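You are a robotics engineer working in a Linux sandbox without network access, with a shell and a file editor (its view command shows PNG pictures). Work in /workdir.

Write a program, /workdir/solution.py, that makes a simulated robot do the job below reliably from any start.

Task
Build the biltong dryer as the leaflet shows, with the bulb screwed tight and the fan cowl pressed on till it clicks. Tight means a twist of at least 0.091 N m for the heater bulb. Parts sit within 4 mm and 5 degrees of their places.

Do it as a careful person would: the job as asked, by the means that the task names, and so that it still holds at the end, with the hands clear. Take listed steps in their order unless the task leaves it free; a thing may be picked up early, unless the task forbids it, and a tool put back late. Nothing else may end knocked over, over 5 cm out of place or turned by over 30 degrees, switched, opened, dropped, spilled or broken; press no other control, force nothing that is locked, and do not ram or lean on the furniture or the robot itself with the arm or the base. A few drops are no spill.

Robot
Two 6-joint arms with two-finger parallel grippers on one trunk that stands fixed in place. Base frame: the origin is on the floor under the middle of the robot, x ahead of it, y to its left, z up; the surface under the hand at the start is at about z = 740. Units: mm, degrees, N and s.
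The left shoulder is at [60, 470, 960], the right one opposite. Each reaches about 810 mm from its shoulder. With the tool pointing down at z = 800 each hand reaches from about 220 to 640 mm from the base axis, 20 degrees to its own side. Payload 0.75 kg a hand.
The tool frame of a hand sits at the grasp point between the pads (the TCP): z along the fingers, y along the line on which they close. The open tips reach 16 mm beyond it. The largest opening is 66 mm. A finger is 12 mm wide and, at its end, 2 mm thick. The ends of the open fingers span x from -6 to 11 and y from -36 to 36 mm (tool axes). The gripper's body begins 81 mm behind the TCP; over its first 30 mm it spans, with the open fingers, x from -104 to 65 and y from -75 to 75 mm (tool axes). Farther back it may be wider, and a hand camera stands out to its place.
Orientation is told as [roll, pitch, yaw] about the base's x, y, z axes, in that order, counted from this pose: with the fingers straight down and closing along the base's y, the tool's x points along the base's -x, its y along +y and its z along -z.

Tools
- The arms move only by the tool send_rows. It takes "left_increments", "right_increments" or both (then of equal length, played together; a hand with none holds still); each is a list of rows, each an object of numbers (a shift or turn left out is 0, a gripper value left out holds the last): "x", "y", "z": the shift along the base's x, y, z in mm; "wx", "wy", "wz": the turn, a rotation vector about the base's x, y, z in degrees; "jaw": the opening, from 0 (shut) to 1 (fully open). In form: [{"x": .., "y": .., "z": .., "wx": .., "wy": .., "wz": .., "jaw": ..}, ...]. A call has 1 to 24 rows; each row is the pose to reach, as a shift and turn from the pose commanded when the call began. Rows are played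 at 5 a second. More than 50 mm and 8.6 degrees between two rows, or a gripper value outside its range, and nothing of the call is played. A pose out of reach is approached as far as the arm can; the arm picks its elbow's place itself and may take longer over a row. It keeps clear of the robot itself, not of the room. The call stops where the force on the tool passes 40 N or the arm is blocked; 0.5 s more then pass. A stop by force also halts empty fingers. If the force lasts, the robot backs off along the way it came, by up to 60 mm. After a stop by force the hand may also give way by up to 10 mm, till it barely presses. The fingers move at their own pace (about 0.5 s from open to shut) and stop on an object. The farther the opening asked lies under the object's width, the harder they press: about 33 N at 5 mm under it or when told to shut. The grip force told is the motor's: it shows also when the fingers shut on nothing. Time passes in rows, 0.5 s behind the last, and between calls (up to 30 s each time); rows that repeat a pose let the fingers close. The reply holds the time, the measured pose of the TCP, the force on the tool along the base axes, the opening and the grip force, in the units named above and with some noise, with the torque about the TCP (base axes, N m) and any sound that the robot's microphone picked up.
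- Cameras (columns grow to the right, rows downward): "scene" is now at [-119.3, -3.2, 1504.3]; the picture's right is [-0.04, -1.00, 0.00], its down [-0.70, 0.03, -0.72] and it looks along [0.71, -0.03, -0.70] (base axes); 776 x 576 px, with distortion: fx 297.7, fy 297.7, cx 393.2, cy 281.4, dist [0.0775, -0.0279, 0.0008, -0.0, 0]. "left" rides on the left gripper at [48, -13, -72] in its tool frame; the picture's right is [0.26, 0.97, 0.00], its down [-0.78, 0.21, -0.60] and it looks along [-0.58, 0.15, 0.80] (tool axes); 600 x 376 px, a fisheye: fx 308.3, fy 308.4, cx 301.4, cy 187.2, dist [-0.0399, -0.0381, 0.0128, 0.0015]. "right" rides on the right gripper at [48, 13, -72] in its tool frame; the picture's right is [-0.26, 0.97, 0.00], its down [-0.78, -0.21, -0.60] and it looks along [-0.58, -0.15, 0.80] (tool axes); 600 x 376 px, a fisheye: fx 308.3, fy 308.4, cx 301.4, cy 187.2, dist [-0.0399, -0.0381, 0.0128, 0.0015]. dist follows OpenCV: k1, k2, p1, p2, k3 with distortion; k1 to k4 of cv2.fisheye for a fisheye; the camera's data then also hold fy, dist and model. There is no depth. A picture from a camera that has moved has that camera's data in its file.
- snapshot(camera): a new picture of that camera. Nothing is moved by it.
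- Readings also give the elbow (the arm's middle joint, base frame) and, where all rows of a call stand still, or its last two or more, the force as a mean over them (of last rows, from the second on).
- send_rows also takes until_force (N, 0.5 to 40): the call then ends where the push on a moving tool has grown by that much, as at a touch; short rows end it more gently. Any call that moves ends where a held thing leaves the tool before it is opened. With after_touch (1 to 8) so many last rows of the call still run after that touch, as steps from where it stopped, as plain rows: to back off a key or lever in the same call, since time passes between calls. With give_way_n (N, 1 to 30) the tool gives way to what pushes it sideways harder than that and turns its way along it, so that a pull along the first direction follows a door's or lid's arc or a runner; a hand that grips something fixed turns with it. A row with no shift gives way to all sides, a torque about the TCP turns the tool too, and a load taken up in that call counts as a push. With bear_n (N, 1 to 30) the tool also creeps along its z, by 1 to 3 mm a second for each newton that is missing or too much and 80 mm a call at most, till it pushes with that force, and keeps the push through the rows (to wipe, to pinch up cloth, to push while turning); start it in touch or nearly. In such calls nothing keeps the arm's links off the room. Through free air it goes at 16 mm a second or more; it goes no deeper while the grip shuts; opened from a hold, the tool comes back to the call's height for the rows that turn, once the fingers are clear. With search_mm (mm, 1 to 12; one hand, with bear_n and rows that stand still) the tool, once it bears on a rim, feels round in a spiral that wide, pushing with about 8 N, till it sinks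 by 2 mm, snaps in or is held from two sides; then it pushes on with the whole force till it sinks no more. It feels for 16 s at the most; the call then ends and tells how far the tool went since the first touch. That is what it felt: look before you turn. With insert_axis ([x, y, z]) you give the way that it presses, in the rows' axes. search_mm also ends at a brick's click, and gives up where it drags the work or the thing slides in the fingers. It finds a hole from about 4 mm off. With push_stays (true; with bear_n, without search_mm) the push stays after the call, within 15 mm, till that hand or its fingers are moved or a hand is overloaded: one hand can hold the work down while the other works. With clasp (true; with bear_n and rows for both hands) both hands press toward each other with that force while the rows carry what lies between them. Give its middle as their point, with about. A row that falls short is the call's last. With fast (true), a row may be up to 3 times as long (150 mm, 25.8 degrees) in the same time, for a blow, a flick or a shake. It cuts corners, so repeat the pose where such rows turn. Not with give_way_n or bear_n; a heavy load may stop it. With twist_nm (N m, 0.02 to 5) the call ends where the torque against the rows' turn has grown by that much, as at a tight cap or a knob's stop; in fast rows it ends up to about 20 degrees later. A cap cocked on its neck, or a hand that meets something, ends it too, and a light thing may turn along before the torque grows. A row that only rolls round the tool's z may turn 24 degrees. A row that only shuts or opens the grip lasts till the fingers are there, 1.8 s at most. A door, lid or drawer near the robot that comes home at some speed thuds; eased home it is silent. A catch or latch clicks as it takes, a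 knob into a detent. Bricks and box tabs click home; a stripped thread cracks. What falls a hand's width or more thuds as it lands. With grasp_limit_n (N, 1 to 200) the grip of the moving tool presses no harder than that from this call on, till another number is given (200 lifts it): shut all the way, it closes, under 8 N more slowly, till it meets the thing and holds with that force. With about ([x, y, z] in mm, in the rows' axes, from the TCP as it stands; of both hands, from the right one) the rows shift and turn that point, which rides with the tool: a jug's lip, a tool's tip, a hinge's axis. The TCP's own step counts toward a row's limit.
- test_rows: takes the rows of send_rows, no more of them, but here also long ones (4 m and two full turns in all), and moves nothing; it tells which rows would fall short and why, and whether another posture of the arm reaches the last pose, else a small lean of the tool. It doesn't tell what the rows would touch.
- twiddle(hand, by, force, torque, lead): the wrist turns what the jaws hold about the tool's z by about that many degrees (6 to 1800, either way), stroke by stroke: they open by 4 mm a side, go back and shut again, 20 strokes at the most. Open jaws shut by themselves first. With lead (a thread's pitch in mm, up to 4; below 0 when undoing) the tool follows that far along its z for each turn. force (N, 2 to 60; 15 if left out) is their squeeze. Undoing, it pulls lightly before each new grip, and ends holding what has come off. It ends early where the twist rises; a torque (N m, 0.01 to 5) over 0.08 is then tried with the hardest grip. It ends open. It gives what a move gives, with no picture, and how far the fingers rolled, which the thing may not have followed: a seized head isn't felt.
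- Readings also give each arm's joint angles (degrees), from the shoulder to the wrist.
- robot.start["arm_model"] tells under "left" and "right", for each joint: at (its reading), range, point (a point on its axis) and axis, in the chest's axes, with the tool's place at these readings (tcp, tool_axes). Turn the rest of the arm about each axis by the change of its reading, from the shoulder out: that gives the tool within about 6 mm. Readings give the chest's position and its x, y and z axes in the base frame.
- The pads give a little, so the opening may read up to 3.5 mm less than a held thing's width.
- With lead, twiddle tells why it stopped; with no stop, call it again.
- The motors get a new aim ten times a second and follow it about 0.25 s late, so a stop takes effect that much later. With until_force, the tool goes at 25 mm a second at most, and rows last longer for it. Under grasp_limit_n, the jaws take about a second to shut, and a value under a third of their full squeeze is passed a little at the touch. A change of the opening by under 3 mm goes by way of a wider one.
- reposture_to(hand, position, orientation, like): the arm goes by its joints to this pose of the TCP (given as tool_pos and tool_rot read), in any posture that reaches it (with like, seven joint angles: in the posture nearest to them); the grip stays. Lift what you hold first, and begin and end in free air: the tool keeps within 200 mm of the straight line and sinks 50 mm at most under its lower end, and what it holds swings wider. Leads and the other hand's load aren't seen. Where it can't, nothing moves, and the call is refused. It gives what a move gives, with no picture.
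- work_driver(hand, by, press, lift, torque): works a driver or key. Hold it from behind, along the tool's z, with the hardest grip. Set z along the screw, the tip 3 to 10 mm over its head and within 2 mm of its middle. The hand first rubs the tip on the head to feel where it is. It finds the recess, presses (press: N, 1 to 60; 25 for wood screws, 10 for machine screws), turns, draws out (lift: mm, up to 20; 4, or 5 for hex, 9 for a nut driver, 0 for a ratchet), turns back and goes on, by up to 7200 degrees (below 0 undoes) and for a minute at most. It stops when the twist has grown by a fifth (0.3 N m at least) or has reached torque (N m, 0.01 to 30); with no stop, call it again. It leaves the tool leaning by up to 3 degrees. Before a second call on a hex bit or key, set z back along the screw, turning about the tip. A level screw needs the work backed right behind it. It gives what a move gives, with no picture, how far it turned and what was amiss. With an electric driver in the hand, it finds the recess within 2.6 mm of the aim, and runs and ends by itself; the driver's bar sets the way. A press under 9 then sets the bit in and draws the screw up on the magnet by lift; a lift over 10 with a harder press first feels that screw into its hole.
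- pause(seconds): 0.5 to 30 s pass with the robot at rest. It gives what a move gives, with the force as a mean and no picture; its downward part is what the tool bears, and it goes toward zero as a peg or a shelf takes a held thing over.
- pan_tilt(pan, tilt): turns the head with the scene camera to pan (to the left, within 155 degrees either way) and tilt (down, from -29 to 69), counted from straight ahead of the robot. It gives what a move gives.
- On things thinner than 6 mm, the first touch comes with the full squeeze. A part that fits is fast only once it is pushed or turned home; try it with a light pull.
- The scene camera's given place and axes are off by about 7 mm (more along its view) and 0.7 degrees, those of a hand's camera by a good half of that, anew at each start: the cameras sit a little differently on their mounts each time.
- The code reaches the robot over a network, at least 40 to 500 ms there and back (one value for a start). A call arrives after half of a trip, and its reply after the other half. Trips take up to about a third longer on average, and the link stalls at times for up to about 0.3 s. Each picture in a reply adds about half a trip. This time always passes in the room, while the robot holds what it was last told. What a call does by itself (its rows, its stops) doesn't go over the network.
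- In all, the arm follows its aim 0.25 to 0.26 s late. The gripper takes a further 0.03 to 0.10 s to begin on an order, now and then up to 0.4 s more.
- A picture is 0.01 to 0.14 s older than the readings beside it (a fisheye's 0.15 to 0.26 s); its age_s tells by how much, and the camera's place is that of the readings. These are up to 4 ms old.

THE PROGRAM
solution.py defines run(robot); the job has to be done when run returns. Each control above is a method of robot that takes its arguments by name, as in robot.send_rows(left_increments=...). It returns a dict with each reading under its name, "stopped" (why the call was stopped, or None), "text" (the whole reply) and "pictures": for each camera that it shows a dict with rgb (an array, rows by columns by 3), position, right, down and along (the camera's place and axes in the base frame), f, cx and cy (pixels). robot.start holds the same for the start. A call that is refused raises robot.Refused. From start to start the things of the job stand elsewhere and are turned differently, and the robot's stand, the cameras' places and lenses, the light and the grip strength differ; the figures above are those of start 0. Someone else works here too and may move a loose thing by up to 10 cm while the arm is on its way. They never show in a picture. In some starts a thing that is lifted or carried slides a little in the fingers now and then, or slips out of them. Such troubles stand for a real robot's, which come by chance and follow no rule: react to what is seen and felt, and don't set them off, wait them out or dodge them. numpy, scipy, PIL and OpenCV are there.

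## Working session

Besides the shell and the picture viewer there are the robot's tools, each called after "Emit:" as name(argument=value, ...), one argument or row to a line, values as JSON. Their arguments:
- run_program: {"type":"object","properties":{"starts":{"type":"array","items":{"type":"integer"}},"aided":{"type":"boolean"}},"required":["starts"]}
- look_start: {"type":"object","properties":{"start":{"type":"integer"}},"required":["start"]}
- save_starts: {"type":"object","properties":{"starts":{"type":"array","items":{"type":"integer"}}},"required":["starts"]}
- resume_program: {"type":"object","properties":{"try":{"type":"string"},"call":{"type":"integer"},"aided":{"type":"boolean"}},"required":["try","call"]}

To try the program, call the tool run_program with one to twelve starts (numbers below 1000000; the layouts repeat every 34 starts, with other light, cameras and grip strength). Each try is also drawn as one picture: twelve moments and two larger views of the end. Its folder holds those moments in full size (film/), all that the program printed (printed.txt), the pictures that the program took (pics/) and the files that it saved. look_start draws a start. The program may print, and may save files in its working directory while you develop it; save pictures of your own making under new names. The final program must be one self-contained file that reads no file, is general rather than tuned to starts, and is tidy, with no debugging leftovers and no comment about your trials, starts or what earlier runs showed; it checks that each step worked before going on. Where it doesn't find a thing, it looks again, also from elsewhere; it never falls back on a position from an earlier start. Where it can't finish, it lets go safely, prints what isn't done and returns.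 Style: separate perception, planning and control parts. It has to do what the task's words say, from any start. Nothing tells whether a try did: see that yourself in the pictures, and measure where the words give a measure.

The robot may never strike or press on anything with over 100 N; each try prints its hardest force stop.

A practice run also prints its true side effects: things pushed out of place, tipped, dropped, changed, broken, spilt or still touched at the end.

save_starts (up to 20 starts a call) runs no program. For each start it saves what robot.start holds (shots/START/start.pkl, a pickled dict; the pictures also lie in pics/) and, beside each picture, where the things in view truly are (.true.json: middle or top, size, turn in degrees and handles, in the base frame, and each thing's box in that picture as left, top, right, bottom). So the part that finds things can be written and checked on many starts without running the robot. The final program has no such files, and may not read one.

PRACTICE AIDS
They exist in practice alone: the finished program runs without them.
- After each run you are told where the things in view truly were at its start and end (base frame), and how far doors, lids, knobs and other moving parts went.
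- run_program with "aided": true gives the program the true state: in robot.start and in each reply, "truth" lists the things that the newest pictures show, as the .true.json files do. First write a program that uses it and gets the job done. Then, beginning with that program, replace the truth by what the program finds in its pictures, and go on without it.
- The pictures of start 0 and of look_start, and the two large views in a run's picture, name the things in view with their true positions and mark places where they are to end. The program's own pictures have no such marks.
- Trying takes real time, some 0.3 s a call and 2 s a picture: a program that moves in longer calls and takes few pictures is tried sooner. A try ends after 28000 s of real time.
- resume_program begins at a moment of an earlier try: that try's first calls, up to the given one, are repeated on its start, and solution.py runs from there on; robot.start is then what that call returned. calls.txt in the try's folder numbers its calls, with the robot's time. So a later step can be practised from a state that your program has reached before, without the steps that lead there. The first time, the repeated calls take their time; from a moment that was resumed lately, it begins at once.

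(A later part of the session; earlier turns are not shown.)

```bash
cd /workdir; cat src/7_job.py | head -c 29000
```

```text
# ======================================================================================
# The job
# ======================================================================================

LARGE_KINDS = (BASE, LID, STAND, LEAFLET, RACK, TRAY)
SMALL_KINDS = (COWL, DISH, DISH, SHIELD, FAN, BULB, ROD, ROD, ROD)
TIGHT, BULB_HOME = 0.14, 31.3


class Workshop:
    """The robot and what it knows of the table."""

    def __init__(self, robot):
        self.robot = robot
        self.arms = {hand: Arm(robot, hand) for hand in HANDS}
        for arm, twin in itertools.permutations(self.arms.values()):
            arm.twin = twin
        self.eyes = Eyes(robot, self.arms)
        self.things, self.table = [PLATFORM], None

    def all(self, *kinds):
        return [thing for thing in self.things if thing.kind in kinds]

    def all_but(self, *things):
        return [thing for thing in self.things if thing not in things]

    def lacks(self, kind):
        return len(self.all(kind)) < (LARGE_KINDS + SMALL_KINDS).count(kind)

    def space(self, arm, gap=None, more=()):
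        load = arm.load and Thing(arm.load.kind, arm.hold)
        return Space(arm.hand, self.all_but(arm.load) + arm.twin.pieces() + list(more), gap or arm.gap, load)

    def travel(self, arm, joints):
        arm.follow(self.space(arm).path(arm.joints, joints))

    def park(self, arm):
        posture = parking_posture(arm.hand)
        if way_length(arm.joints, posture) > 40:
            self.travel(arm, posture)

    def wake(self):
        for hand, arm in self.arms.items():
            find_mount(arm.calibration, self.eyes.develop(hand, self.robot.start["pictures"][hand]), WIDEST_GAP)
            arm.lose_command()
        for arm in sorted(self.arms.values(), key=lambda arm: -abs(arm.tool[1, 3])):
            if arm.tool[2, 3] < 1030:
                arm.follow([arm.joints, arm.joints - [0, (1040 - arm.tool[2, 3]) / 6, 0, 0, 0, 0]])
            self.park(arm)
        self.robot.pan_tilt(pan=0, tilt=50)

    def discover(self, kinds, pictures):
        """Enters those of the lacking things that the pictures show. Returns them in groups that move as one."""
        groups = []
        for kind in filter(self.lacks, kinds):
            group = new_group(kind)
            spread = ON_ANYTHING if kind in SMALL_KINDS else ROUGHLY if kind is LEAFLET else ON_TABLE
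            if spot(group, pictures, self.things, WORK_AREA, spread, (0, 14) if kind in SMALL_KINDS else (0,)):
                self.things += group
                groups.append(group)
        return groups

    def survey(self):
        """Finds everything on the table, and with it the errors of the arms and cameras."""
        overview = self.eyes.take("scene")
        given, self.table = overview.pose, find_table(overview)
        pictures, slack, landmarks = [overview], [Freedom([overview], overview.pose, (5, 5, 9, 0.5, 0.5, 0.5))], []

        def add_landmarks():
            landmarks.extend(Freedom(group, group[0].pose, ON_TABLE)
                             for group in self.discover(LARGE_KINDS, pictures) if group[0].kind is not LEAFLET)

        add_landmarks()
        adjust(pictures, [], landmarks, slack, (3, 2))
        tour = Tour(self.table, WORK_AREA)
        for hand, arm in self.arms.items():
            for lowest, margin in ((1040, 75), (1020, 70), (980, 60), (900, 50), (880, 45), (880, 45)):
                if self.go_to_view(arm, tour, self.all(BASE, LID, TRAY, STAND), lowest, margin):
                    picture = self.eyes.take(hand)
                    pictures.append(picture)
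                    register(picture, arm.calibration, [thing for group in landmarks for thing in group.members])
                    slack.append(Freedom([picture], picture.pose, UNSTEADY))
            self.park(arm)
            add_landmarks()
        adjust(pictures, [arm.calibration for arm in self.arms.values()], landmarks, slack, (12, 8, 5, 3, 2))
        self.eyes.head_error = inv(given) @ overview.pose
        self.discover(SMALL_KINDS * 2, pictures)
        self.look_for(*LARGE_KINDS, *SMALL_KINDS)

    def go_to_view(self, arm, tour, landmarks=(), lowest=880, margin=45):
        """Takes a hand to its next view, high up while a tall thing is yet to be found. Returns whether it got there."""
        if any(map(self.lacks, (STAND, RACK, LEAFLET))):
            lowest = 1040
        for _ in range(3):
            with contextlib.suppress(Trouble):
                self.travel(arm, tour.next_view(self.space(arm), arm.calibration.mount, landmarks, lowest, margin))
                return True
        return False

    def views(self, area, height, rounds):
        """Yields more and more pictures of an area, from the head and from the hands that are free."""
        tour = Tour(self.table, area, height)
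        free = sorted((arm for arm in self.arms.values() if not arm.load),
                      key=lambda arm: norm(area.mean(0) - SHOULDER[arm.hand][:2]))
        for arm in free:
            self.park(arm)
        pictures = [self.eyes.take("scene")]
        for arm in itertools.islice(itertools.cycle(free), rounds):
            pictures += [self.eyes.take(arm.hand) for _ in range(2) if self.go_to_view(arm, tour)]
            self.park(arm)
            yield pictures

    def look_for(self, *kinds):
        """Looks the table over again if a thing of these kinds is lacking."""
        if any(map(self.lacks, kinds)):
            for pictures in self.views(WORK_AREA, TABLE_Z + 20, 4):
                self.discover(kinds, pictures)
                if not any(map(self.lacks, kinds)):
                    break

    def find_again(self, group):
        """Looks for things that move as one: first near their last known pose, then all over the table."""
        thing, scene = group[0], self.all_but(*group)
        spread, floors = (ON_ANYTHING, (0, 14, 31)) if thing.kind in PLACES else (ON_TABLE, (0,))
        for area, height, rounds in ((around(thing.middle, 130), thing.middle[2], 2), (WORK_AREA, TABLE_Z + 20, 4)):
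            for pictures in self.views(area, height, rounds):
                if spot(group, pictures, scene, area, spread, floors, [thing.pose]):
                    return
        raise Trouble(f"the {thing.kind.name} is nowhere to be seen", thing)

    def open_wide(self, arm):
        if self.space(arm, WIDEST_GAP).clearance(arm.joints) > 4:
            arm.set_gap(WIDEST_GAP)

    def take(self, thing, grip):
        """Looks at a thing from close by and grips it. Returns the arm."""
        arm, gap = self.arms[grip.hand], min(grip.width + OPEN_TO_TAKE, WIDEST_GAP)
        self.park(arm.twin)
        above = joints_for(arm.hand, thing.pose @ grip.pose @ move(z=-grip.back_off))
        if self.space(arm).clearance(above) < 8:
            arm.set_gap(gap)
        self.travel(arm, above)
        if not refine([thing], [self.eyes.take(arm.hand)], self.things, NUDGED):
            raise Trouble(f"the {thing.kind.name} isn't where it was", thing)
        planned = thing.pose
        arm.set_gap(gap)
        arm.glide(planned @ grip.pose)
        arm.settle(planned @ grip.pose, tolerance=COARSE)
        arm.grip(thing, grip.width)
        slide = difference(arm.hold @ grip.pose @ PINCH, PINCH) * [1, 0, 1, 0, 1, 0]
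        arm.hold = displaced(PINCH, slide) @ inv(grip.held @ PINCH)
        thing.pose = arm.tool @ arm.hold
        return arm

    def fetch(self, thing, grip):
        """Takes a thing and lifts it. Returns the arm."""
        arm = self.take(thing, grip)
        arm.glide(move(z=GRIPS[thing.kind].lift) @ arm.tool, 50)
        return arm

    def bring(self, arm, pose):
        self.travel(arm, joints_for(arm.hand, pose @ inv(arm.hold)))

    def leave(self, arm, back_off):
        arm.release()
        for way in (arm.tool @ move(z=-back_off), move(z=back_off) @ arm.tool):
            with contextlib.suppress(Trouble):
                arm.glide(way)
                break
        self.open_wide(arm)

    def put_down(self, arm, goal, back_off):
        thing = arm.load
        self.bring(arm, move(z=GRIPS[thing.kind].lift) @ goal)
        fit([self.eyes.take(arm.hand)], [thing], [Freedom([thing], arm.tool @ PINCH, IN_HAND)], self.things, (14, 8, 5, 3, 2))
        arm.hold = inv(arm.tool) @ thing.pose
        arm.carry(move(z=[6]) @ goal, 80)
        arm.carry(move(z=[-3]) @ goal, 25)
        thing.pose = goal
        self.leave(arm, back_off)
        if not refine([thing], [self.eyes.take(arm.hand)], self.things, NUDGED):
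            raise Trouble(f"the {thing.kind.name} didn't stay where it was put", thing)

    def clear_hands(self):
        """Puts back what is held, and takes both hands out of the work."""
        for arm in sorted(self.arms.values(), key=lambda arm: (bool(arm.load), -arm.tool[2, 3])):
            for _ in range(3):
                with contextlib.suppress(Trouble):
                    if arm.load and arm.load.pose[2, 3] > arm.origin[2, 3] + 10:
                        self.put_down(arm, arm.origin, 50)
                    elif self.space(arm).clearance(arm.joints) < 20:
                        self.leave(arm, 30)
                    self.park(arm)
                    self.open_wide(arm)
                    break


class Builder:
    """Goes through the leaflet's steps."""

    def __init__(self, shop):
        if shop.lacks(BASE):
            raise Trouble("the base is nowhere to be seen")
        self.shop, self.dryer = shop, shop.all(BASE)
        self.base, = self.dryer
        self.base_is_set = self.bulb_is_tight = False

    @property
    def cowl_has_clicked(self):
        return any(arm.heard_click for arm in self.shop.arms.values())

    def loose(self, *kinds):
        return [thing for thing in self.shop.all(*kinds) if thing not in self.dryer]

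    def set_aside(self, part, base, place=None, keep_out=()):
        """Puts a part down on a free spot of the table, from where it can get on to its place."""
        shop, others = self.shop, self.shop.all_but(part)
        goal = base @ (PLACES[part.kind][len(PLACES[part.kind]) // 2] if place is None else place)
        for look in part.kind.looks[:2]:
            transfer = resting_place(part, goal, shop.table, others, scene_before(part.kind, others, base), list(keep_out), look.attitude)
            if transfer:
                shop.put_down(shop.fetch(part, transfer.grip), transfer.goal, transfer.grip.back_off)
                return
        raise Trouble(f"the {part.kind.name} can't be taken anywhere")

    def uncover(self, part, base, keep_out=()):
        """Sets aside what lies on a part or keeps the hands from it."""
        for other in self.loose(*STEADY):
            if other is not part and lies_on(other, part):
                self.set_aside(other, base, keep_out=keep_out)
        near = sorted((other for other in self.loose(POST, *STEADY) if other is not part),
                      key=lambda other: norm((other.middle - part.middle)[:2]))[:5]
        for count in range(3):
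            cost, blockers = min(((taking_cost(part, self.shop.all_but(part, *some)), some)
                                  for some in itertools.combinations(near, count)), key=lambda pair: pair[0], default=(0, ()))
            if cost < 25:
                for other in blockers:
                    self.set_aside(other, base, keep_out=[*keep_out, Thing(ELBOW_ROOM, move(*part.middle))])
                return

    def slide_base(self, route):
        """Slides the base along a route as far as one grip holds. It is too heavy to lift, so the hand only eases it."""
        shop, base = self.shop, self.base
        grip, count = sliding_grip(route, shop.all_but(base))
        arm = shop.take(base, grip)
        for leg in legs_of(route[:count]):
            arm.carry(leg, 80)
            arm.origin = base.pose
            if not refine([base], [shop.eyes.take(arm.hand)], shop.things, NUDGED):
                raise Trouble("the base doesn't follow the hand", base)
            if np.any(np.abs(difference(base.pose, arm.origin)) > (3, 3, 2.5, 5, 5, 5)):
                break
        base.pose = flat_on_table(base.pose)
        shop.leave(arm, grip.back_off)
        if not refine([base], [shop.eyes.take(arm.hand)], shop.things, ON_TABLE):
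            raise Trouble("the base isn't where it was left", base)

    def set_base(self):
        """Clears a way, and slides the base to where both hands can work on it."""
        shop, base = self.shop, self.base
        route, in_way = base_route(base, shop.things, shop.table)
        keep_out = [Thing(BASE, pose) for pose in route[::-2]]
        for thing in in_way:
            if floor_gaps(BASE, route, [thing]).min() < 10:
                self.uncover(thing, route[-1], keep_out)
                self.set_aside(thing, route[-1], keep_out=keep_out)
        for _ in range(12):
            if len(route) > 1:
                self.slide_base(route)
                route = rest_of_route(route, base.pose)
        if len(route) > 1:
            raise Trouble("the base doesn't get to where it is slid", base)
        self.base_is_set = True

    def watch(self, arm, poses):
        """Brings the other hand's camera to where it sees the load, clear of where that is to go."""
        shop, watcher = self.shop, arm.twin
        swept = [piece for joints in joints_for(arm.hand, poses @ inv(arm.hold)) for piece in arm_pieces(arm.hand, joints, arm.gap)]
        shop.open_wide(watcher)
        shop.travel(watcher, watching_posture(shop.space(watcher, more=swept), watcher.calibration.mount, arm.load,
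                                              landmarks_for(arm.load.kind, self.dryer), arm.tool[:3, 1]))

    def sight(self, arm, place):
        """Measures how the load lies in the hand. Returns its place as this arm has to aim for it, and the pictures."""
        shop, part = self.shop, arm.load
        pictures = [shop.eyes.take(hand) for hand in (arm.twin.hand, arm.hand)][::-1]
        part.pose, standing = arm.tool @ arm.hold, self.base.pose
        correction, part_shown, dryer_shown = relate(part, arm.tool @ PINCH, IN_HAND, self.dryer, pictures, shop.things)
        if dryer_shown < 0.33:
            put_at(self.dryer, standing)
            raise Trouble("the dryer isn't where it was", self.base)
        if part_shown < 0.22:
            raise Trouble(f"the {part.kind.name} can't be made out in the hand")
        arm.hold = inv(correction @ arm.tool) @ part.pose
        part.pose = arm.tool @ arm.hold
        return inv(correction) @ self.base.pose @ place, pictures

    def span(self, place, pictures):
        """From the top of one post at a panel's place to that of the other."""
        goal = self.base.pose @ place
        posts = [post for post in self.dryer if post.kind is POST and abs((inv(goal) @ post.pose)[1, 3]) < 20]
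        tops, qualities = post_tops(posts, pictures, self.shop.things)
        if min(qualities) < 0.22:
            raise Trouble("a post isn't seen in its socket", posts[np.argmin(qualities)])
        return (tops[1] - tops[0]) @ goal[:3, :2]

    def sweep(self, arm, place, goal, sides, upright):
        """Sweeps the load's leading corner home. Returns the place as last seen, and whether the load is in."""
        part, entry = arm.load, ENTRIES[arm.load.kind]
        poses = entry.poses(entry.sweep, sides)
        for _ in range(3):
            arm.carry(goal @ poses, 30, entry.push)
            if part.kind in PANELS:
                arm.settle(goal @ poses[-1], arm.hold, entry.tolerance)
            goal, pictures = self.sight(arm, place)
            caught = entry.caught(inv(goal) @ part.pose, sides)
            if part.kind in PANELS:
                caught &= np.all(np.abs(self.span(place, pictures) - upright) < (2, 5))
            if caught:
                break
            poses = PANEL_SHAKE if part.kind in PANELS else poses[-1:]
        return goal, caught

    def lower(self, arm, goal, sides):
        """Takes the load the rest of the way down, a panel only as far as the hand is clear. Returns whether it went."""
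        part, entry, stop = arm.load, ENTRIES[arm.load.kind], 0.0
        if part.kind in PANELS:
            stop = lowest_release(Space(arm.hand, self.dryer, arm.gap + OPEN_TO_LEAVE), goal @ inv(arm.hold))
        arm.carry(goal @ move(z=stop) @ entry.poses(entry.finish, sides), 50, 1.5)
        return entry.rise(inv(goal) @ part.pose) < stop + (9 if part.kind in (COWL, *PANELS) else 3)

    def insert(self, arm, place):
        """Puts the load into its place, beginning anew from above wherever it doesn't go in."""
        part, entry, goal = arm.load, ENTRIES[arm.load.kind], self.base.pose @ place
        self.shop.bring(arm, goal @ move(z=entry.height))
        choices = entry.best_sides(self.shop.space(arm), goal, arm.hold)
        self.watch(arm, goal @ [np.eye(4), *(entry.poses(entry.stops, sides)[0] for sides in choices)])
        for sides in itertools.islice(itertools.cycle(choices), 3):
            goal, _ = self.sight(arm, place)
            for index, stop in enumerate(entry.poses(entry.stops, sides)):
                arm.carry([goal @ stop], 40 if index else 100)
                arm.settle(goal @ stop @ entry.lead(sides), arm.hold @ entry.lead(sides), entry.tolerance if index else COARSE)
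                if not index:
                    goal, pictures = self.sight(arm, place)
                    upright = self.span(place, pictures) if part.kind in PANELS else None
            caught = not entry.sweep
            try:
                if not caught:
                    goal, caught = self.sweep(arm, place, goal, sides, upright)
                if caught and self.lower(arm, goal, sides):
                    return
            except Trouble:
                if not arm.load:
                    raise
            arm.carry([move(z=entry.height - (inv(goal) @ part.pose)[2, 3]) @ part.pose], 60)
        raise Trouble(f"the {part.kind.name} doesn't go in")

    def deliver(self, arm, place):
        """Inserts the load. Where that fails with the load still in the hand, it is watched from elsewhere."""
        for tries_left in (2, 1, 0):
            try:
                self.insert(arm, place)
                return
            except Trouble as trouble:
                if not (arm.load and tries_left):
                    raise
                self.shop.park(arm.twin)
                if trouble.thing is self.base:
                    self.shop.find_again(self.dryer)

    def check(self, arm, part, place):
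        """Looks whether a part that was let go sits in its place."""
        shop = self.shop
        pictures = [shop.eyes.take(hand) for hand in (arm.hand, arm.twin.hand)]
        part.pose = self.base.pose @ place
        _, shown, _ = relate(part, part.pose @ move(*part.kind.bounds.middle), (2, 2, 2, 2, 2, 2), self.dryer, pictures, shop.things)
        if shown < 0.25 or not self.adopt(part):
            raise Trouble(f"the {part.kind.name} doesn't sit in its place", part)

    def adopt(self, part):
        """Counts a part to the dryer if it sits in one of its places."""
        for place in self.open_places(part.kind):
            if sits_at(part, self.base.pose @ place):
                part.pose = self.base.pose @ place
                self.dryer.append(part)
        return part in self.dryer

    def add(self, part, place):
        """Fetches a part, by way of the table if no one grip serves, and puts it in its place."""
        shop, base = self.shop, self.base
        self.uncover(part, base.pose)
        transfer = Transfer(part.kind, part.pose, base.pose @ place, shop.all_but(part))
        for most in (16 if part.kind in STEADY else 30, 40):
            if transfer.cost > most and part.kind not in PANELS:
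                self.set_aside(part, base.pose, place)
                transfer = Transfer(part.kind, part.pose, base.pose @ place, shop.all_but(part))
        if not transfer.grip:
            raise Trouble(f"no grip takes the {part.kind.name} to its place")
        arm = shop.fetch(part, transfer.grip)
        self.deliver(arm, place)
        shop.leave(arm, transfer.grip.back_off)
        self.check(arm, part, place)

    def bulb_height(self, arm, bulb):
        picture = self.shop.eyes.take(arm.hand)
        if not refine(self.dryer, [picture], self.shop.things, NUDGED):
            raise Trouble("the dryer isn't where it was", self.base)
        if not refine([bulb], [picture], self.shop.things, ALONG_AXIS):
            raise Trouble("the bulb isn't in its holder", bulb)
        return bulb.pose[2, 3] - self.base.pose[2, 3]

    def tighten(self, bulb):
        """Screws the bulb down stroke by stroke, while the other hand keeps the base from turning along."""
        shop, base = self.shop, self.base
        hand, start, hold = screwing_plan(base.pose, shop.all_but(base))
        arm = shop.arms[hand]
        holder, grip = arm.twin, inv(base.pose) @ tool_pose(hand, start)
        shop.park(holder)
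        shop.travel(arm, joints_for(hand, move(z=45) @ base.pose @ grip))
        holder.set_gap(2)
        shop.travel(holder, joints_for(holder.hand, move(z=25) @ tool_pose(holder.hand, hold)))
        self.bulb_height(arm, bulb)
        holder.follow([holder.joints, hold], 60)
        stops = 0
        for _ in range(16):
            if not holder.push:
                holder.follow([holder.joints, hold], push=10)
            arm.follow([arm.joints, joints_for(hand, base.pose @ grip)], 110, 40)
            arm.settle(base.pose @ grip, tolerance=COARSE)
            arm.grip(Thing(BULB, bulb.pose), 25.6)
            stops = stops + 1 if arm.screw(np.linspace(0, STROKE / 3 if stops else STROKE, 23), TIGHT) else 0
            arm.set_gap(40)
            self.bulb_is_tight = self.bulb_height(arm, bulb) < BULB_HOME + 2.5 and stops >= 2
            if self.bulb_is_tight:
                break
        for hand, rise in ((arm, 45), (holder, 25)):
            hand.glide(move(z=rise) @ hand.tool)
            shop.open_wide(hand)
        if not self.bulb_is_tight:
            raise Trouble("the bulb doesn't come tight")

    def snap_on(self, cowl):
        """Presses on two sides of the cowl's top till it clicks."""
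        shop = self.shop
        hand, posture = pressing_plan(cowl.pose, shop.all_but(cowl))
        arm, touch = shop.arms[hand], inv(cowl.pose) @ tool_pose(hand, posture)
        shop.park(arm.twin)
        shop.travel(arm, joints_for(hand, move(z=25) @ cowl.pose @ touch))
        if not refine([cowl], [shop.eyes.take(hand)], shop.things, NUDGED):
            raise Trouble("the cowl isn't on the collar", cowl)
        arm.glide(move(z=10) @ cowl.pose @ touch, gap=45)
        arm.settle(move(z=10) @ cowl.pose @ touch, tolerance=COARSE)
        arm.glide(cowl.pose @ touch, 30)
        arm.press(cowl.pose @ touch)
        arm.glide(move(z=35) @ arm.tool)
        if not self.cowl_has_clicked:
            raise Trouble("the cowl doesn't click", cowl)

    def bring_forward(self):
        """Moves the last parts away from where the dryer's walls would shut them off."""
        for part in self.loose(ROD, LID, FAN, COWL):
            others = self.shop.all_but(part)
            if taking_cost(part, scene_before(part.kind, others, self.base.pose)) > taking_cost(part, others) + 6:
                self.uncover(part, self.base.pose)
                self.set_aside(part, self.base.pose)

    def open_places(self, kind):
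        filled = [part.middle for part in self.dryer if part.kind is kind]
        return [place for place in PLACES[kind]
                if all(norm(Thing(kind, self.base.pose @ place).middle - middle) > 20 for middle in filled)]

    def add_all(self, kind):
        while places := self.open_places(kind):
            if kind in (POST, *PANELS):
                self.bring_forward()
            self.shop.look_for({POST: STAND, MESH: RACK, PANE: RACK}.get(kind, kind))
            parts = self.loose(kind)
            if not parts:
                raise Trouble(f"a {kind.name} is nowhere to be seen")
            i, j = next_transfer(parts, self.base.pose @ places, self.shop.things)
            self.add(parts[i], places[j])

    def go_on(self):
        """Does the steps that are left, in their order."""
        if not self.base_is_set:
            self.set_base()
        for kind in PLACES:
            self.add_all(kind)
            if kind is BULB and not self.bulb_is_tight:
                self.tighten(*self.shop.all(BULB))
        if not self.cowl_has_clicked:
            self.snap_on(*self.shop.all(COWL))

    def trace(self, thing):
        """Finds out where a thing is whose pose is in doubt."""
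        shop = self.shop
        if thing is self.base:
            shop.find_again(self.dryer)
        elif thing in shop.things:
            if thing in self.dryer:
                self.dryer.remove(thing)
            for bearer in shop.all(STAND, RACK):
                held = [part for part in self.loose(POST, *PANELS) if lies_on(part, bearer)]
                if thing in held:
                    shop.find_again([bearer, *held])
            shop.find_again([thing])
            self.adopt(thing)

    def build(self):
        """Builds the dryer. After a trouble it clears the hands, looks anew and goes on, till that is of no use."""
        troubles, doubt = collections.Counter(), None
        while True:
            try:
                self.trace(doubt)
                self.go_on()
                return
            except Trouble as trouble:
                print(f"Trouble: {trouble}")
                troubles[str(trouble)] += 1
                if troubles[str(trouble)] > 4 or troubles.total() > 16:
                    raise
                doubt = trouble.thing
                self.shop.clear_hands()

    def undone(self):
        missing = [f"{len(places)} x {kind.name}" for kind in PLACES if (places := self.open_places(kind))]
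        return missing + ["tightening the bulb"] * (not self.bulb_is_tight) + ["the cowl's click"] * (not self.cowl_has_clicked)


def run(robot):
    shop, builder = Workshop(robot), None
    try:
        shop.wake()
        shop.survey()
        builder = Builder(shop)
        builder.build()
        print("The dryer is built.")
    except (Trouble, robot.Refused) as trouble:
        print(f"Stopped, as {trouble}. Not done:", ", ".join(builder.undone()) if builder else "the whole build")
    shop.clear_hands()
```

```bash
cd /workdir; head -c 26000 src/5_planning.py
```

```text
# ======================================================================================
# Planning: postures, paths and views
# ======================================================================================

JOINT_LEVERS = np.array([8.0, 8.0, 7.0, 4.0, 4.0, 2.5])  # roughly how far a degree in each joint moves the hand
ROOMY = 80.0
CHANCE = np.random.default_rng(0)


class Trouble(Exception):
    """A step that didn't work or can't be done as things stand, with the thing whose pose is now in doubt."""

    def __init__(self, message, thing=None):
        super().__init__(message)
        self.thing = thing


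def strain(joints):
    """How awkward postures are: near a joint's end, a straight elbow or a straight wrist. Infinite if unusable."""
    room = np.minimum(joints - JOINT_LOW, JOINT_HIGH + [0, 3, 0, 0, 0, 0] - joints).min(-1)
    bend, nod = joints[..., 2] - ELBOW_KINK, joints[..., 4]
    cost = sum((np.maximum(0, easy - angle) / scale) ** 2
               for angle, easy, scale in ((bend, 50, 18), (nod, 45, 18), (room, 16, 8)))
    return np.where((room > 6) & (bend > 17) & (nod > 17), cost, np.inf)


def way_length(start, goal):
    return norm((goal - start) * JOINT_LEVERS, axis=-1)


def clearance(centres, radii, obstacles, enough=ROOMY):
    """For each set of balls, the least distance to the obstacles."""
    room = np.full(centres.shape[:-1], float(enough))
    radii = np.broadcast_to(radii, room.shape)
    low, high = (np.moveaxis(centres, -1, 0).copy() + way * radii for way in (-1, 1))
    for thing in obstacles:
        corners = apply(thing.pose, thing.kind.bounds.corners)
        least, most = corners.min(0) - enough, corners.max(0) + enough
        near = (low[Z] < most[Z]) & (low[X] < most[X]) & (low[Y] < most[Y]) & (high[X] > least[X]) & (high[Y] > least[Y])
        if near.any():
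            near = np.nonzero(near)
            local = apply(inv(thing.pose), centres[near])
            room[near] = np.minimum(room[near], np.min([solid.distance(local) for solid in thing.kind.bulk], 0) - radii[near])
    return room.min(-1)


class Space:
    """Where one arm can go with its fingers at a gap and with a load, which is given in the tool's frame."""

    def __init__(self, hand, obstacles, gap, load=None):
        self.hand, self.obstacles, self.loaded = hand, obstacles, load is not None
        pieces = hand_pieces(np.eye(4), gap) + ([load] if load else [])
        self.centres = np.vstack([apply(piece.pose, piece.kind.beads[:, :3]) for piece in pieces])
        kinds = [piece.kind for piece in pieces] + [LOWER_LINK, UPPER_LINK]
        self.radii = np.concatenate([kind.beads[:, 3] for kind in kinds])

    def clearance(self, joints, enough=ROOMY, floor=TABLE_Z):
        _, upper, _, fore, _, tool = link_poses(self.hand, joints)
        centres = np.concatenate([apply(tool, self.centres), apply(fore, LOWER_LINK.beads[:, :3]),
                                  apply(upper, UPPER_LINK.beads[:, :3])], -2)
        return np.minimum(clearance(centres, self.radii, self.obstacles, enough),
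                          (centres[..., 2] - self.radii).min(-1) - floor)

    def palm_room(self, joints, kind, pose):
        """How far the palm is from the table and from the thing between the fingers."""
        centres = apply(tool_pose(self.hand, joints), PALM.beads[:, :3])
        return np.minimum(clearance(centres, PALM.beads[:, 3], [Thing(kind, pose)]),
                          (centres[..., 2] - PALM.beads[:, 3]).min(-1) - TABLE_Z) - 5

    def palm_clearance(self, joints):
        return clearance(apply(tool_pose(self.hand, joints), PALM.beads[:, :3]), PALM.beads[:, 3], self.obstacles, 40)

    def _waypoints(self, ends, count):
        """Postures over both ends and round the way between them, with the hand leaning as it does at the ends."""
        tools = tool_pose(self.hand, ends)
        steps = np.array([25, 50, 90, 150, 220])[:, None]
        exits = np.concatenate([move(z=steps) @ tools, tools @ move(z=-steps)]).reshape(-1, 4, 4)
        share = np.clip(CHANCE.uniform(-0.2, 1.2, (count, 1)), 0, 1)
        poses = turn(Z, CHANCE.normal(0, 90, count)) @ tools[share[:, 0].round().astype(int)]
        poses[:, :3, 3] = (tools[0, :3, 3] + share * (tools[1, :3, 3] - tools[0, :3, 3])
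                           + CHANCE.normal((-30, 0, 110), (90, 90, 70), (count, 3)))
        direct = ends[0] + share * (ends[1] - ends[0]) + CHANCE.normal([0, -15, 0, 0, 0, 0], 12, (count, 6))
        joints = np.vstack([joints_for(self.hand, np.vstack([exits, poses])), direct[::3]])
        return joints[np.isfinite(strain(joints))]

    def path(self, start, goal):
        """Postures that lead from start to goal, well clear of things and with a load kept upright if that can be."""
        ends = np.array([start, goal])
        if not np.all((goal > JOINT_LOW + 1) & (goal < JOINT_HIGH - 1)):
            raise Trouble(f"the {self.hand} arm doesn't reach")
        end_room, end_ups = self.clearance(ends), tool_pose(self.hand, ends)[:, 2, :3]
        half_lean = np.degrees(np.arccos(np.clip(end_ups[0] @ end_ups[1], -1, 1))) / 2

        def free(joints):
            needed = np.minimum(margin, (end_room - 1.5 + margin / 200 * way_length(joints[:, None], ends)).min(1))
            upright = (tool_pose(self.hand, joints)[:, 2, :3] @ end_ups.T).max(1) > np.cos(np.radians(half_lean + sway))
            return (self.clearance(joints, margin + 1) > needed) & (upright | (not self.loaded))

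        def passable(a, b):
            joints = np.linspace(a, b, 3 + int(way_length(a, b) / 18))
            return free(joints[2::5]).all() and free(joints).all()

        for margin, sway, count in ((30, 20, 150), (18, 20, 300), (18, 40, 400), (6, 50, 600)):
            if passable(start, goal):
                return ends
            waypoints = self._waypoints(ends, count)
            nodes = np.vstack([ends, waypoints[free(waypoints)]])
            route = shortest_route(nodes, ROOMY - self.clearance(nodes), passable)
            if route:
                return nodes[route]
        raise Trouble(f"the {self.hand} arm finds no free way")


def shortest_route(nodes, tolls, passable):
    """The postures' numbers on a way from the first to the second. Only the legs of promising ways are tested."""
    lengths = way_length(nodes[:, None], nodes) ** 1.4 / 10 + tolls + 1
    passed = set()
    for _ in range(250):
        before = dijkstra(csr_matrix(lengths), indices=0, return_predecessors=True)[1]
        if before[1] < 0:
            break
        route = [1]
        while route[0]:
            route.insert(0, before[route[0]])
        for a, b in set(itertools.pairwise(route)) - passed:
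            if passable(nodes[a], nodes[b]):
                passed.add((a, b))
                lengths[a, b] /= 3
            else:
                lengths[a, b] = lengths[b, a] = 0
        if passed.issuperset(itertools.pairwise(route)):
            for index in range(len(route) - 2, 0, -1):
                if passable(nodes[route[index - 1]], nodes[route[index + 1]]):
                    del route[index]
            return route
    return None


def straight_path(hand, start, goal):
    """Postures that take the tool along a straight line."""
    change = difference(goal, start)
    shares = np.linspace(0, 1, 2 + int(norm(change) / 8))
    joints = joints_for(hand, np.array([displaced(start, share * change) for share in shares]))
    if not np.all((joints > JOINT_LOW + 1) & (joints < JOINT_HIGH - 1)) or joints[:, 2].min() < ELBOW_KINK + 6:
        raise Trouble(f"the {hand} arm doesn't reach")
    return joints


def parking_posture(hand):
    """High up beside the work, and out of the head's view of it."""
    joints = joints_for(hand, move(300, 440 * SIDE[hand], 1075) @ FINGERS_DOWN)
    return joints * [1, 1, 1, 1, 1, 0]


def looking_postures(hand, mount, targets, distances, headings, dips):
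    """Postures in which the camera has each target just beyond the fingertips."""
    cameras = (move(*np.transpose(targets)) @ turn(Z, headings) @ turn(Y, 90 + dips) @ move(z=-distances)
               @ turn(Y, -10) @ turn(Z, 90))
    return joints_for(hand, cameras @ inv(mount))


def visibility(camera, points, things):
    """How well a hand's camera at this pose would show each point, from 0 to 1."""
    offsets = points - camera[:3, 3]
    distance, rays = norm(offsets, axis=1), unit(offsets)
    local = rays @ camera[:3, :3]
    shown = (local[:, 2] > 0.62) & (np.abs(local[:, 1]) < 0.5)
    shown[shown] = first_hits(things, camera[:3, 3], rays[shown])[0] > distance[shown] - 3
    return shown * np.minimum(1, 260 / distance)


def watching_posture(space, mount, part, landmarks, facing):
    """A posture from which a hand sees a part and the landmarks well, looking roughly along or against facing."""
    foot, count = part.pose[:3, 3], 3000
    targets = foot + CHANCE.uniform(-50, 70, (count, 1)) * [0, 0, 1]
    headings = bearing(foot - SHOULDER[space.hand]) + CHANCE.uniform(-110, 110, count)
    joints = looking_postures(space.hand, mount, targets, CHANCE.uniform(160, 380, count), headings,
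                              CHANCE.uniform(15, 65, count))
    joints = joints[strain(joints) < 1][:500]
    joints = joints[space.clearance(joints) > 35][:70]
    if not len(joints):
        raise Trouble(f"the {space.hand} hand has no place to watch from")
    own = apply(part.pose, part.kind.bounds.corners * [1.1, 1.1, 0.7])
    marks = np.vstack([apply(thing.pose, thing.kind.bulk[0].corners) for thing in landmarks])

    def worth(posture):
        tool = tool_pose(space.hand, posture)
        shown = visibility(tool @ mount, np.vstack([own, marks]), space.obstacles + hand_pieces(tool, WIDEST_GAP)[:2])
        squareness = abs(unit((foot - (tool @ mount)[:3, 3]) * [1, 1, 0]) @ facing)
        return shown[:len(own)].mean() * (0.15 + shown[len(own):].mean()) * (0.6 + min(squareness, 0.8))

    return max(joints, key=worth)


class Tour:
    """Chooses views of the table for the hands, each showing most of what has been seen least."""

    def __init__(self, table, area, height=TABLE_Z + 35):
        points = grid(*[np.arange(low, high, 35) for low, high in area.T], [height])
        self.table, self.points = table, points[table.distance(points) < 40]
        self.unseen = np.ones(len(self.points))
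        self.visited = {hand: [] for hand in HANDS}

    def next_view(self, space, mount, landmarks, lowest, margin):
        """The next posture for a hand, unlike its earlier ones and with landmarks in view."""
        hand, count = space.hand, 1500
        targets = CHANCE.choice(self.points, count)
        headings = bearing(targets - SHOULDER[hand]) + CHANCE.uniform(-130, 130, count)
        joints = looking_postures(hand, mount, targets, CHANCE.uniform(200, 400, count), headings,
                                  CHANCE.uniform(45, 95, count))
        joints = joints[strain(joints) < 1]
        tips = tool_pose(hand, joints)[:, :3, 3]
        joints = joints[(tips[:, 2] > lowest) & (self.table.distance(tips + [60, 0, 0]) < -100)
                        & (norm((tips - SHOULDER[hand])[:, :2], axis=1) > 220)][:150]
        joints = joints[space.clearance(joints) > margin][:60]
        if not len(joints):
            raise Trouble(f"the {hand} hand has no place to look from")
        corners = np.vstack([apply(thing.pose, thing.kind.bulk[0].corners) for thing in landmarks] + [self.points[:1]])
        shown = np.array([visibility(tool @ mount, np.vstack([self.points, corners]),
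                                     space.obstacles + hand_pieces(tool, WIDEST_GAP)[:2]) for tool in tool_pose(hand, joints)])
        steepness = np.clip(1.3 * unit((tool_pose(hand, joints) @ mount)[:, None, :3, 3] - self.points)[..., 2], 0, 1)
        ground, marks = shown[:, :len(self.points)] * steepness, shown[:, len(self.points):]
        novelty = np.min([np.full(len(joints), 90.0)] + [norm((joints - earlier) * [0.5, 1, 1, 1, 1, 0.5], axis=1)
                                                         for earlier in self.visited[hand]], 0)
        best = np.argmax(ground @ self.unseen * novelty * (1 + np.minimum(marks.sum(1), 8)))
        self.unseen *= 1 - 0.7 * ground[best]
        self.visited[hand].append(joints[best])
        return joints[best]


# ======================================================================================
# Planning: grips, transfers and where to build
# ======================================================================================

PINCH = move(3.5, 0, 10)
OPEN_TO_TAKE, OPEN_TO_LEAVE = 14.0, 7.0
STROKE = 154  # degrees that the wrist turns the bulb at one go
STEADY = (BULB, DISH, SHIELD, ROD, LID, FAN, COWL)  # the kinds that can be set down on the bare table
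PANELS = (MESH, PANE)
Grip = collections.namedtuple("Grip", "hand width back_off pose held")  # the tool's pose as it takes, and as it holds


class Grips:
    """The ways to hold a kind, as tool poses in its frame. Those in one column come to the same hold.

    A family is (width, x, y, height of the fingertips, turns about z, largest tilt, cost). The hand tilts about
    the line on which it closes, so that the pads stay flat on the thing. Thin things can also be taken with
    the hand rolled to one side, as they right themselves in the fingers.
    """

    def __init__(self, kind, lift, rolls, *families):
        variants = []
        for width, x, y, tips, yaws, most_tilt, cost in families:
            for yaw, tilt in grid(yaws, np.linspace(-most_tilt, most_tilt, 1 + 2 * round(most_tilt / 7.5))):
                cosine, sine = np.cos(np.radians(tilt)), abs(np.sin(np.radians(tilt)))
                pinches = (move(x, y, tips + 4) @ turn(X, [0, *rolls]) @ move(z=7 * cosine + 5 * sine - 4)
                           @ turn(Z, yaw) @ FINGERS_DOWN @ turn(Y, tilt))
                depth = min((kind.height - tips) / (abs(cosine) + 1e-6), kind.bounds.half[:2].max() / (sine + 1e-6) + 7)
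                variants.append((pinches @ inv(PINCH), width, depth + 25, cost + (tilt / 50) ** 2))
        poses, self.widths, self.back_offs, self.costs = map(np.array, zip(*variants))
        self.poses = np.vstack(turn(Z, np.arange(0, 360, kind.period or 15))[:, None, None] @ poses.swapaxes(0, 1))
        self.lift = lift

    def choose(self, hand, column, row, held_row):
        return Grip(hand, self.widths[column], self.back_offs[column], *self.poses[[row, held_row], column])


GRIPS = {kind: Grips(kind, *rest) for kind, *rest in (
    (BASE, 0, (), (44.6, 0, 0, DECK + 2, np.arange(0, 180, 15), 60, 0)),
    (LID, 30, (), (49.8, 0, 0, LID_DECK + 2, (0, 90), 60, 0)),
    (BULB, 35, (), (25.6, 0, 0, 27, [0], 68, 0), (25.6, 0, 0, 33, [0], 120, 3)),
    (DISH, 30, (), (45.4, 0, 0, 6, [90], 60, 0), (3, 21.2, 0, 7, (90, 270), 38, 3), (3, 0, 35.7, 7, (0, 180), 30, 4)),
    (SHIELD, 40, (), (54, 0, 0, 40, [0], 68, 0), (54, 0, 0, 52, [0], 45, 2)),
    (POST, 35, (), (20, 0, 0, 155, [0], 90, 0)),
    (MESH, 50, (-14, -7, 7, 14), (4, 0, 0, 142, [0], 60, 0)),
    (PANE, 50, (-21, -14, -7, 7, 14, 21), *[(4, x, 0, 138, [0], 60, abs(x) / 10) for x in (-25, 0, 25)]),
    (ROD, 30, (-39, -30, -21, -14, -7, 7, 14, 21, 30, 39),
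     *[(9.5, x, 0, 1, [0], 60, (x / 25) ** 2) for x in (-45, -25, 0, 25, 45)]),
    (FAN, 30, (), (38.6, 0, 0, 14, [0], 60, 0)),
    (COWL, 40, (), (57.7, 0, 0, 12, [0], 60, 0)))}


def handling_costs(hand, kind, pose, obstacles=None, height=None):
    """What each grip costs to take a thing from a pose, or to bring it there from a height above.

    Without obstacles this goes by posture alone, and the pose may be a stack.
    """
    if pose.ndim > 2 and len(pose) > 20:
        return np.concatenate([handling_costs(hand, kind, half, None, height) for half in np.array_split(pose, 2)])
    grips = GRIPS[kind]
    tools = pose[..., None, None, :, :] @ grips.poses
    roll = np.abs(tools[..., 2, 1])
    usable = (roll < (0.08 if height and kind is not ROD else 0.66)) & (tools[..., 2, 2] < 0.2)
    tools, columns = tools[usable], np.nonzero(usable)[-1]
    joints = joints_for(hand, np.stack([tools, tools @ move(z=-grips.back_offs[columns]), move(z=height or grips.lift) @ tools]))
    costs = strain(joints).mean(0) + np.nan_to_num(np.maximum(0, 90 - joints[0, :, 2]) / 25) ** 2
    costs[np.ptp(joints, axis=0).max(-1) > 70] = np.inf
    for width in set(grips.widths) if obstacles is not None else ():
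        space = Space(hand, obstacles, min(width + (OPEN_TO_LEAVE if height else OPEN_TO_TAKE), WIDEST_GAP))
        chosen = np.flatnonzero(np.isfinite(costs) & (grips.widths[columns] == width))
        for some in np.array_split(chosen, 1 + len(chosen) // 80):
            postures = np.concatenate([joints[:, some], joints[:2, some].mean(0, keepdims=True)])
            room = np.minimum(space.clearance(postures, 12, TABLE_Z - 12).min(0), space.palm_room(postures[0], kind, pose))
            costs[some] += np.interp(room, (-3, 0.5, 12), (12, 3, 0), left=np.inf)
    all_costs = np.where(usable, (roll / 0.13) ** 1.5, np.inf)
    all_costs[usable] += costs
    return all_costs


def taking_cost(thing, obstacles):
    return min(handling_costs(hand, thing.kind, thing.pose, obstacles).min() for hand in HANDS)


def carrying_costs(hand, starts, ends):
    """How far the wrist turns between two tool poses, and how far that tips the load on the way."""
    first, last = joints_for(hand, starts), joints_for(hand, ends)
    upright = np.sum(tool_pose(hand, (first + last) / 2)[:, 2, :3] * unit((starts + ends)[:, 2, :3]), 1)
    return (norm((last - first)[:, 3:], axis=1) / 200) ** 2 + 12 * (1 - upright) + 100 * (upright < 0)


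class Transfer:
    """The best way to take a thing from a pose to a goal, which it enters from a height above."""

    def __init__(self, kind, pose, goal, obstacles, height=None):
        grips = GRIPS[kind]
        self.goal, self.height, self.cost, self.grip = goal, height or ENTRIES[kind].height, np.inf, None
        for hand in HANDS:
            taking = handling_costs(hand, kind, pose, obstacles) + grips.costs
            if taking.min() >= self.cost:
                continue
            costs = taking[:, None] + handling_costs(hand, kind, goal, obstacles, self.height)
            cheapest = np.argsort(costs, None)[:min(np.isfinite(costs).sum(), 400)]
            rows, held_rows, columns = np.unravel_index(cheapest, costs.shape)
            costs = costs.flat[cheapest] + carrying_costs(hand, pose @ grips.poses[rows, columns], goal @ grips.poses[held_rows, columns])
            if costs.min(initial=np.inf) < self.cost:
                best = costs.argmin()
                self.cost, self.grip = costs[best], grips.choose(hand, columns[best], rows[best], held_rows[best])


def next_transfer(parts, goals, things):
    """Which of like parts to fetch next and for which goal, so that no goal is walled in by the others."""
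    def cost(part, goal, more=()):
        return min(Transfer(part.kind, part.pose, goal, [*(thing for thing in things if thing is not part), *more]).cost, 40)

    costs = np.array([[cost(part, goal) for goal in goals] for part in parts])

    def urgency(pair):
        others = [Thing(parts[0].kind, goal) for goal in np.delete(goals, pair[1], 0)]
        return costs[pair] < 40, cost(parts[pair[0]], goals[pair[1]], others) - 1.2 * costs[pair]

    return max(zip(*linear_sum_assignment(costs)), key=urgency)


def floor_gaps(kind, poses, things):
    """For each thing and each pose of a kind, how far their footprints are apart."""
    gaps = np.empty((len(things), len(poses)), np.float32)
    own = poses[:, :2, :2]
    for gap, thing in zip(gaps, things):
        sides = thing.pose[:2, :3] * thing.kind.bounds.half
        heading = turn(Z, bearing(max(sides.T, key=norm)))[:2, :2]
        axes = np.concatenate([own, np.broadcast_to(heading, own.shape)], 2)
        apart = np.abs(np.einsum("ni,nij->nj", thing.middle[:2] - poses[:, :2, 3], axes))
        gap[:] = (apart - kind.bounds.half[:2] @ np.abs(own.transpose(0, 2, 1) @ axes) - np.abs(sides.T @ axes).sum(1)).max(1)
    return gaps


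def lies_on(upper, lower):
    beads = upper.kind.beads
    return upper.middle[2] > lower.middle[2] + 4 and clearance(apply(upper.pose, beads[:, :3]), beads[:, 3], [lower]) < 4 \
        and upper.pose[2, 3] > lower.pose[2, 3] + 4


def edge_gaps(kind, poses, table):
    return -np.max([table.distance(apply(poses, corner[None])[:, 0]) for corner in kind.bounds.corners[::2]], 0)


def resting_place(thing, goal, table, obstacles, later_obstacles, keep_out, attitude):
    """A transfer to a free pose on the table from which a thing best gets on to its goal later; None if there is none."""
    kind, grips = thing.kind, GRIPS[thing.kind]
    x, y, yaw = grid(*[np.arange(low, high, 20) for low, high in WORK_AREA.T], np.arange(0, kind.period or 360, 15)).T
    poses = move(x, y, TABLE_Z) @ turn(Z, yaw)
    room = np.minimum(floor_gaps(kind, poses, obstacles + keep_out).min(0), edge_gaps(kind, poses, table))
    poses, room = poses @ attitude, room - norm(attitude[:2, 3])
    reach = np.array([norm(poses[:, :2, 3] - SHOULDER[hand][:2], axis=1) for hand in HANDS])
    some = np.concatenate([CHANCE.permutation(np.flatnonzero((room > 12) & (reach.min(0) > 240) & (within < 660)))[:60]
                           for within in (reach.max(0), reach.min(0))])
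    poses, to, on = poses[some], [], []
    for hand in HANDS:
        there = handling_costs(hand, kind, poses).min(1) + grips.costs
        to.append(there + handling_costs(hand, kind, thing.pose, obstacles).min(0))
        on.append(there + handling_costs(hand, kind, goal, later_obstacles, ENTRIES[kind].height).min(0))
    crowding = -np.minimum(room[some], 60) / 20
    order = np.argsort(np.min(to, (0, 2)) + np.minimum(np.min(on, (0, 2)), 40) + crowding)
    least, best = np.inf, None
    for count, i in enumerate(order[:50]):
        transfer = Transfer(kind, thing.pose, poses[i], obstacles, grips.lift)
        cost = transfer.cost + min(Transfer(kind, poses[i], goal, later_obstacles).cost, 40) + crowding[i]
        if cost < least:
            least, best = cost, transfer
        if count > max(5, least):
            break
    return best


def allotment_costs(parts, goals, obstacles=None):
    """What it costs at best to bring like parts to their goals. Without obstacles, for each row of goals."""
    kind = parts[0].kind
    grips, costs = GRIPS[kind], 60.0
    for hand in HANDS:
        taking = np.array([handling_costs(hand, kind, part.pose, obstacles).min(0) for part in parts]) + grips.costs
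        leaving = np.stack([handling_costs(hand, kind, goal, obstacles, ENTRIES[kind].height).min(-2)
                            for goal in np.moveaxis(goals, -3, 0)], -2)
        direct = (leaving[..., None, :] + taking).min(-1)
        relayed = leaving.min(-1, keepdims=True) + (3 if kind in STEADY else 25 if kind is POST else 60)
        costs = np.minimum(costs, np.minimum(direct, relayed))
    orders = np.array(list(itertools.permutations(range(len(parts)))))
    return costs[..., np.arange(len(parts)), orders].sum(-1).min(-1)


def scene_before(kind, things, base):
    """The things as they will stand when it is a kind's turn, with the base at this pose."""
    earlier = list(itertools.takewhile(lambda other: other is not kind, PLACES))
    return ([thing for thing in things if thing.kind not in earlier + [BASE]] + [Thing(BASE, base)]
            + [Thing(other, base @ place) for other in earlier for place in PLACES[other]])


def screwing_postures(hand, bulb):
    """Postures with the tool on the axis of a bulb, or of each of a stack, and the wrist's last joint at its middle."""
    return joints_for(hand, bulb @ move(z=40) @ FINGERS_DOWN) * [1, 1, 1, 1, 1, 0]


def steadying_postures(hand, base):
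    """Postures in which shut fingertips bear on the base far from its middle, with the hand leaning outward."""
    spots = np.vstack([grid([-102, 102], [-28, 28]), grid([-62, 62], [-67, 67])])
    index, swing, tilt, roll = grid(range(len(spots)), [-40, 0, 40], [30, 42, 54], np.arange(0, 360, 45)).T
    x, y = spots[index.astype(int)].T
    tools = (base @ move(x, y, DECK + 3) @ turn(Z, bearing(np.c_[x, y]) + swing) @ turn(Y, tilt) @ turn(Z, roll)
             @ FINGERS_DOWN @ move(-4, 0, -17))
    joints = joints_for(hand, np.stack([tools, move(z=25) @ tools]))
    return joints[0, np.isfinite(strain(joints)).all(0) & (np.ptp(joints, axis=0).max(1) < 40)]


def screwing_plan(base, obstacles):
    """The hand that screws the bulb in, the posture in which its strokes begin, and that of the other hand."""
    choices = []
    for hand, other in itertools.permutations(HANDS):
        upright, holds = screwing_postures(hand, base @ PLACES[BULB][0]), steadying_postures(other, base)
        if not np.isfinite(strain(upright)) or not len(holds):
            continue
        hold_rooms = Space(other, obstacles + arm_pieces(hand, upright, 40)[3:], 0).clearance(holds, 30)
        for middle in range(-80, 81, 40):
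            stroke = upright + (middle + SIDE[hand] * np.linspace(STROKE, -STROKE, 7)[:, None] / 2) * np.eye(6)[5]
            swept = [piece for tool in tool_pose(hand, stroke) for piece in hand_pieces(tool, 40)]
            rooms = np.minimum(hold_rooms, Space(other, swept, 0).clearance(holds, 30))
            rooms = np.minimum(rooms, Space(hand, obstacles, 40).palm_clearance(stroke).min())
            costs = np.where(rooms > 3, strain(upright) + strain(holds) + abs(middle) / 100 - rooms / 4, np.inf)
            choices.append((costs.min(), hand, stroke[0], holds[costs.argmin()]))
    cost, *plan = min(choices, key=lambda choice: choice[0], default=[np.inf])
    if not np.isfinite(cost):
        raise Trouble("there is no room to hold the base and turn the bulb")
    return plan


def pressing_plan(cowl, obstacles):
    """The hand and posture with which to press two fingertips on the cowl's top."""
    yaw, tilt = gri
```

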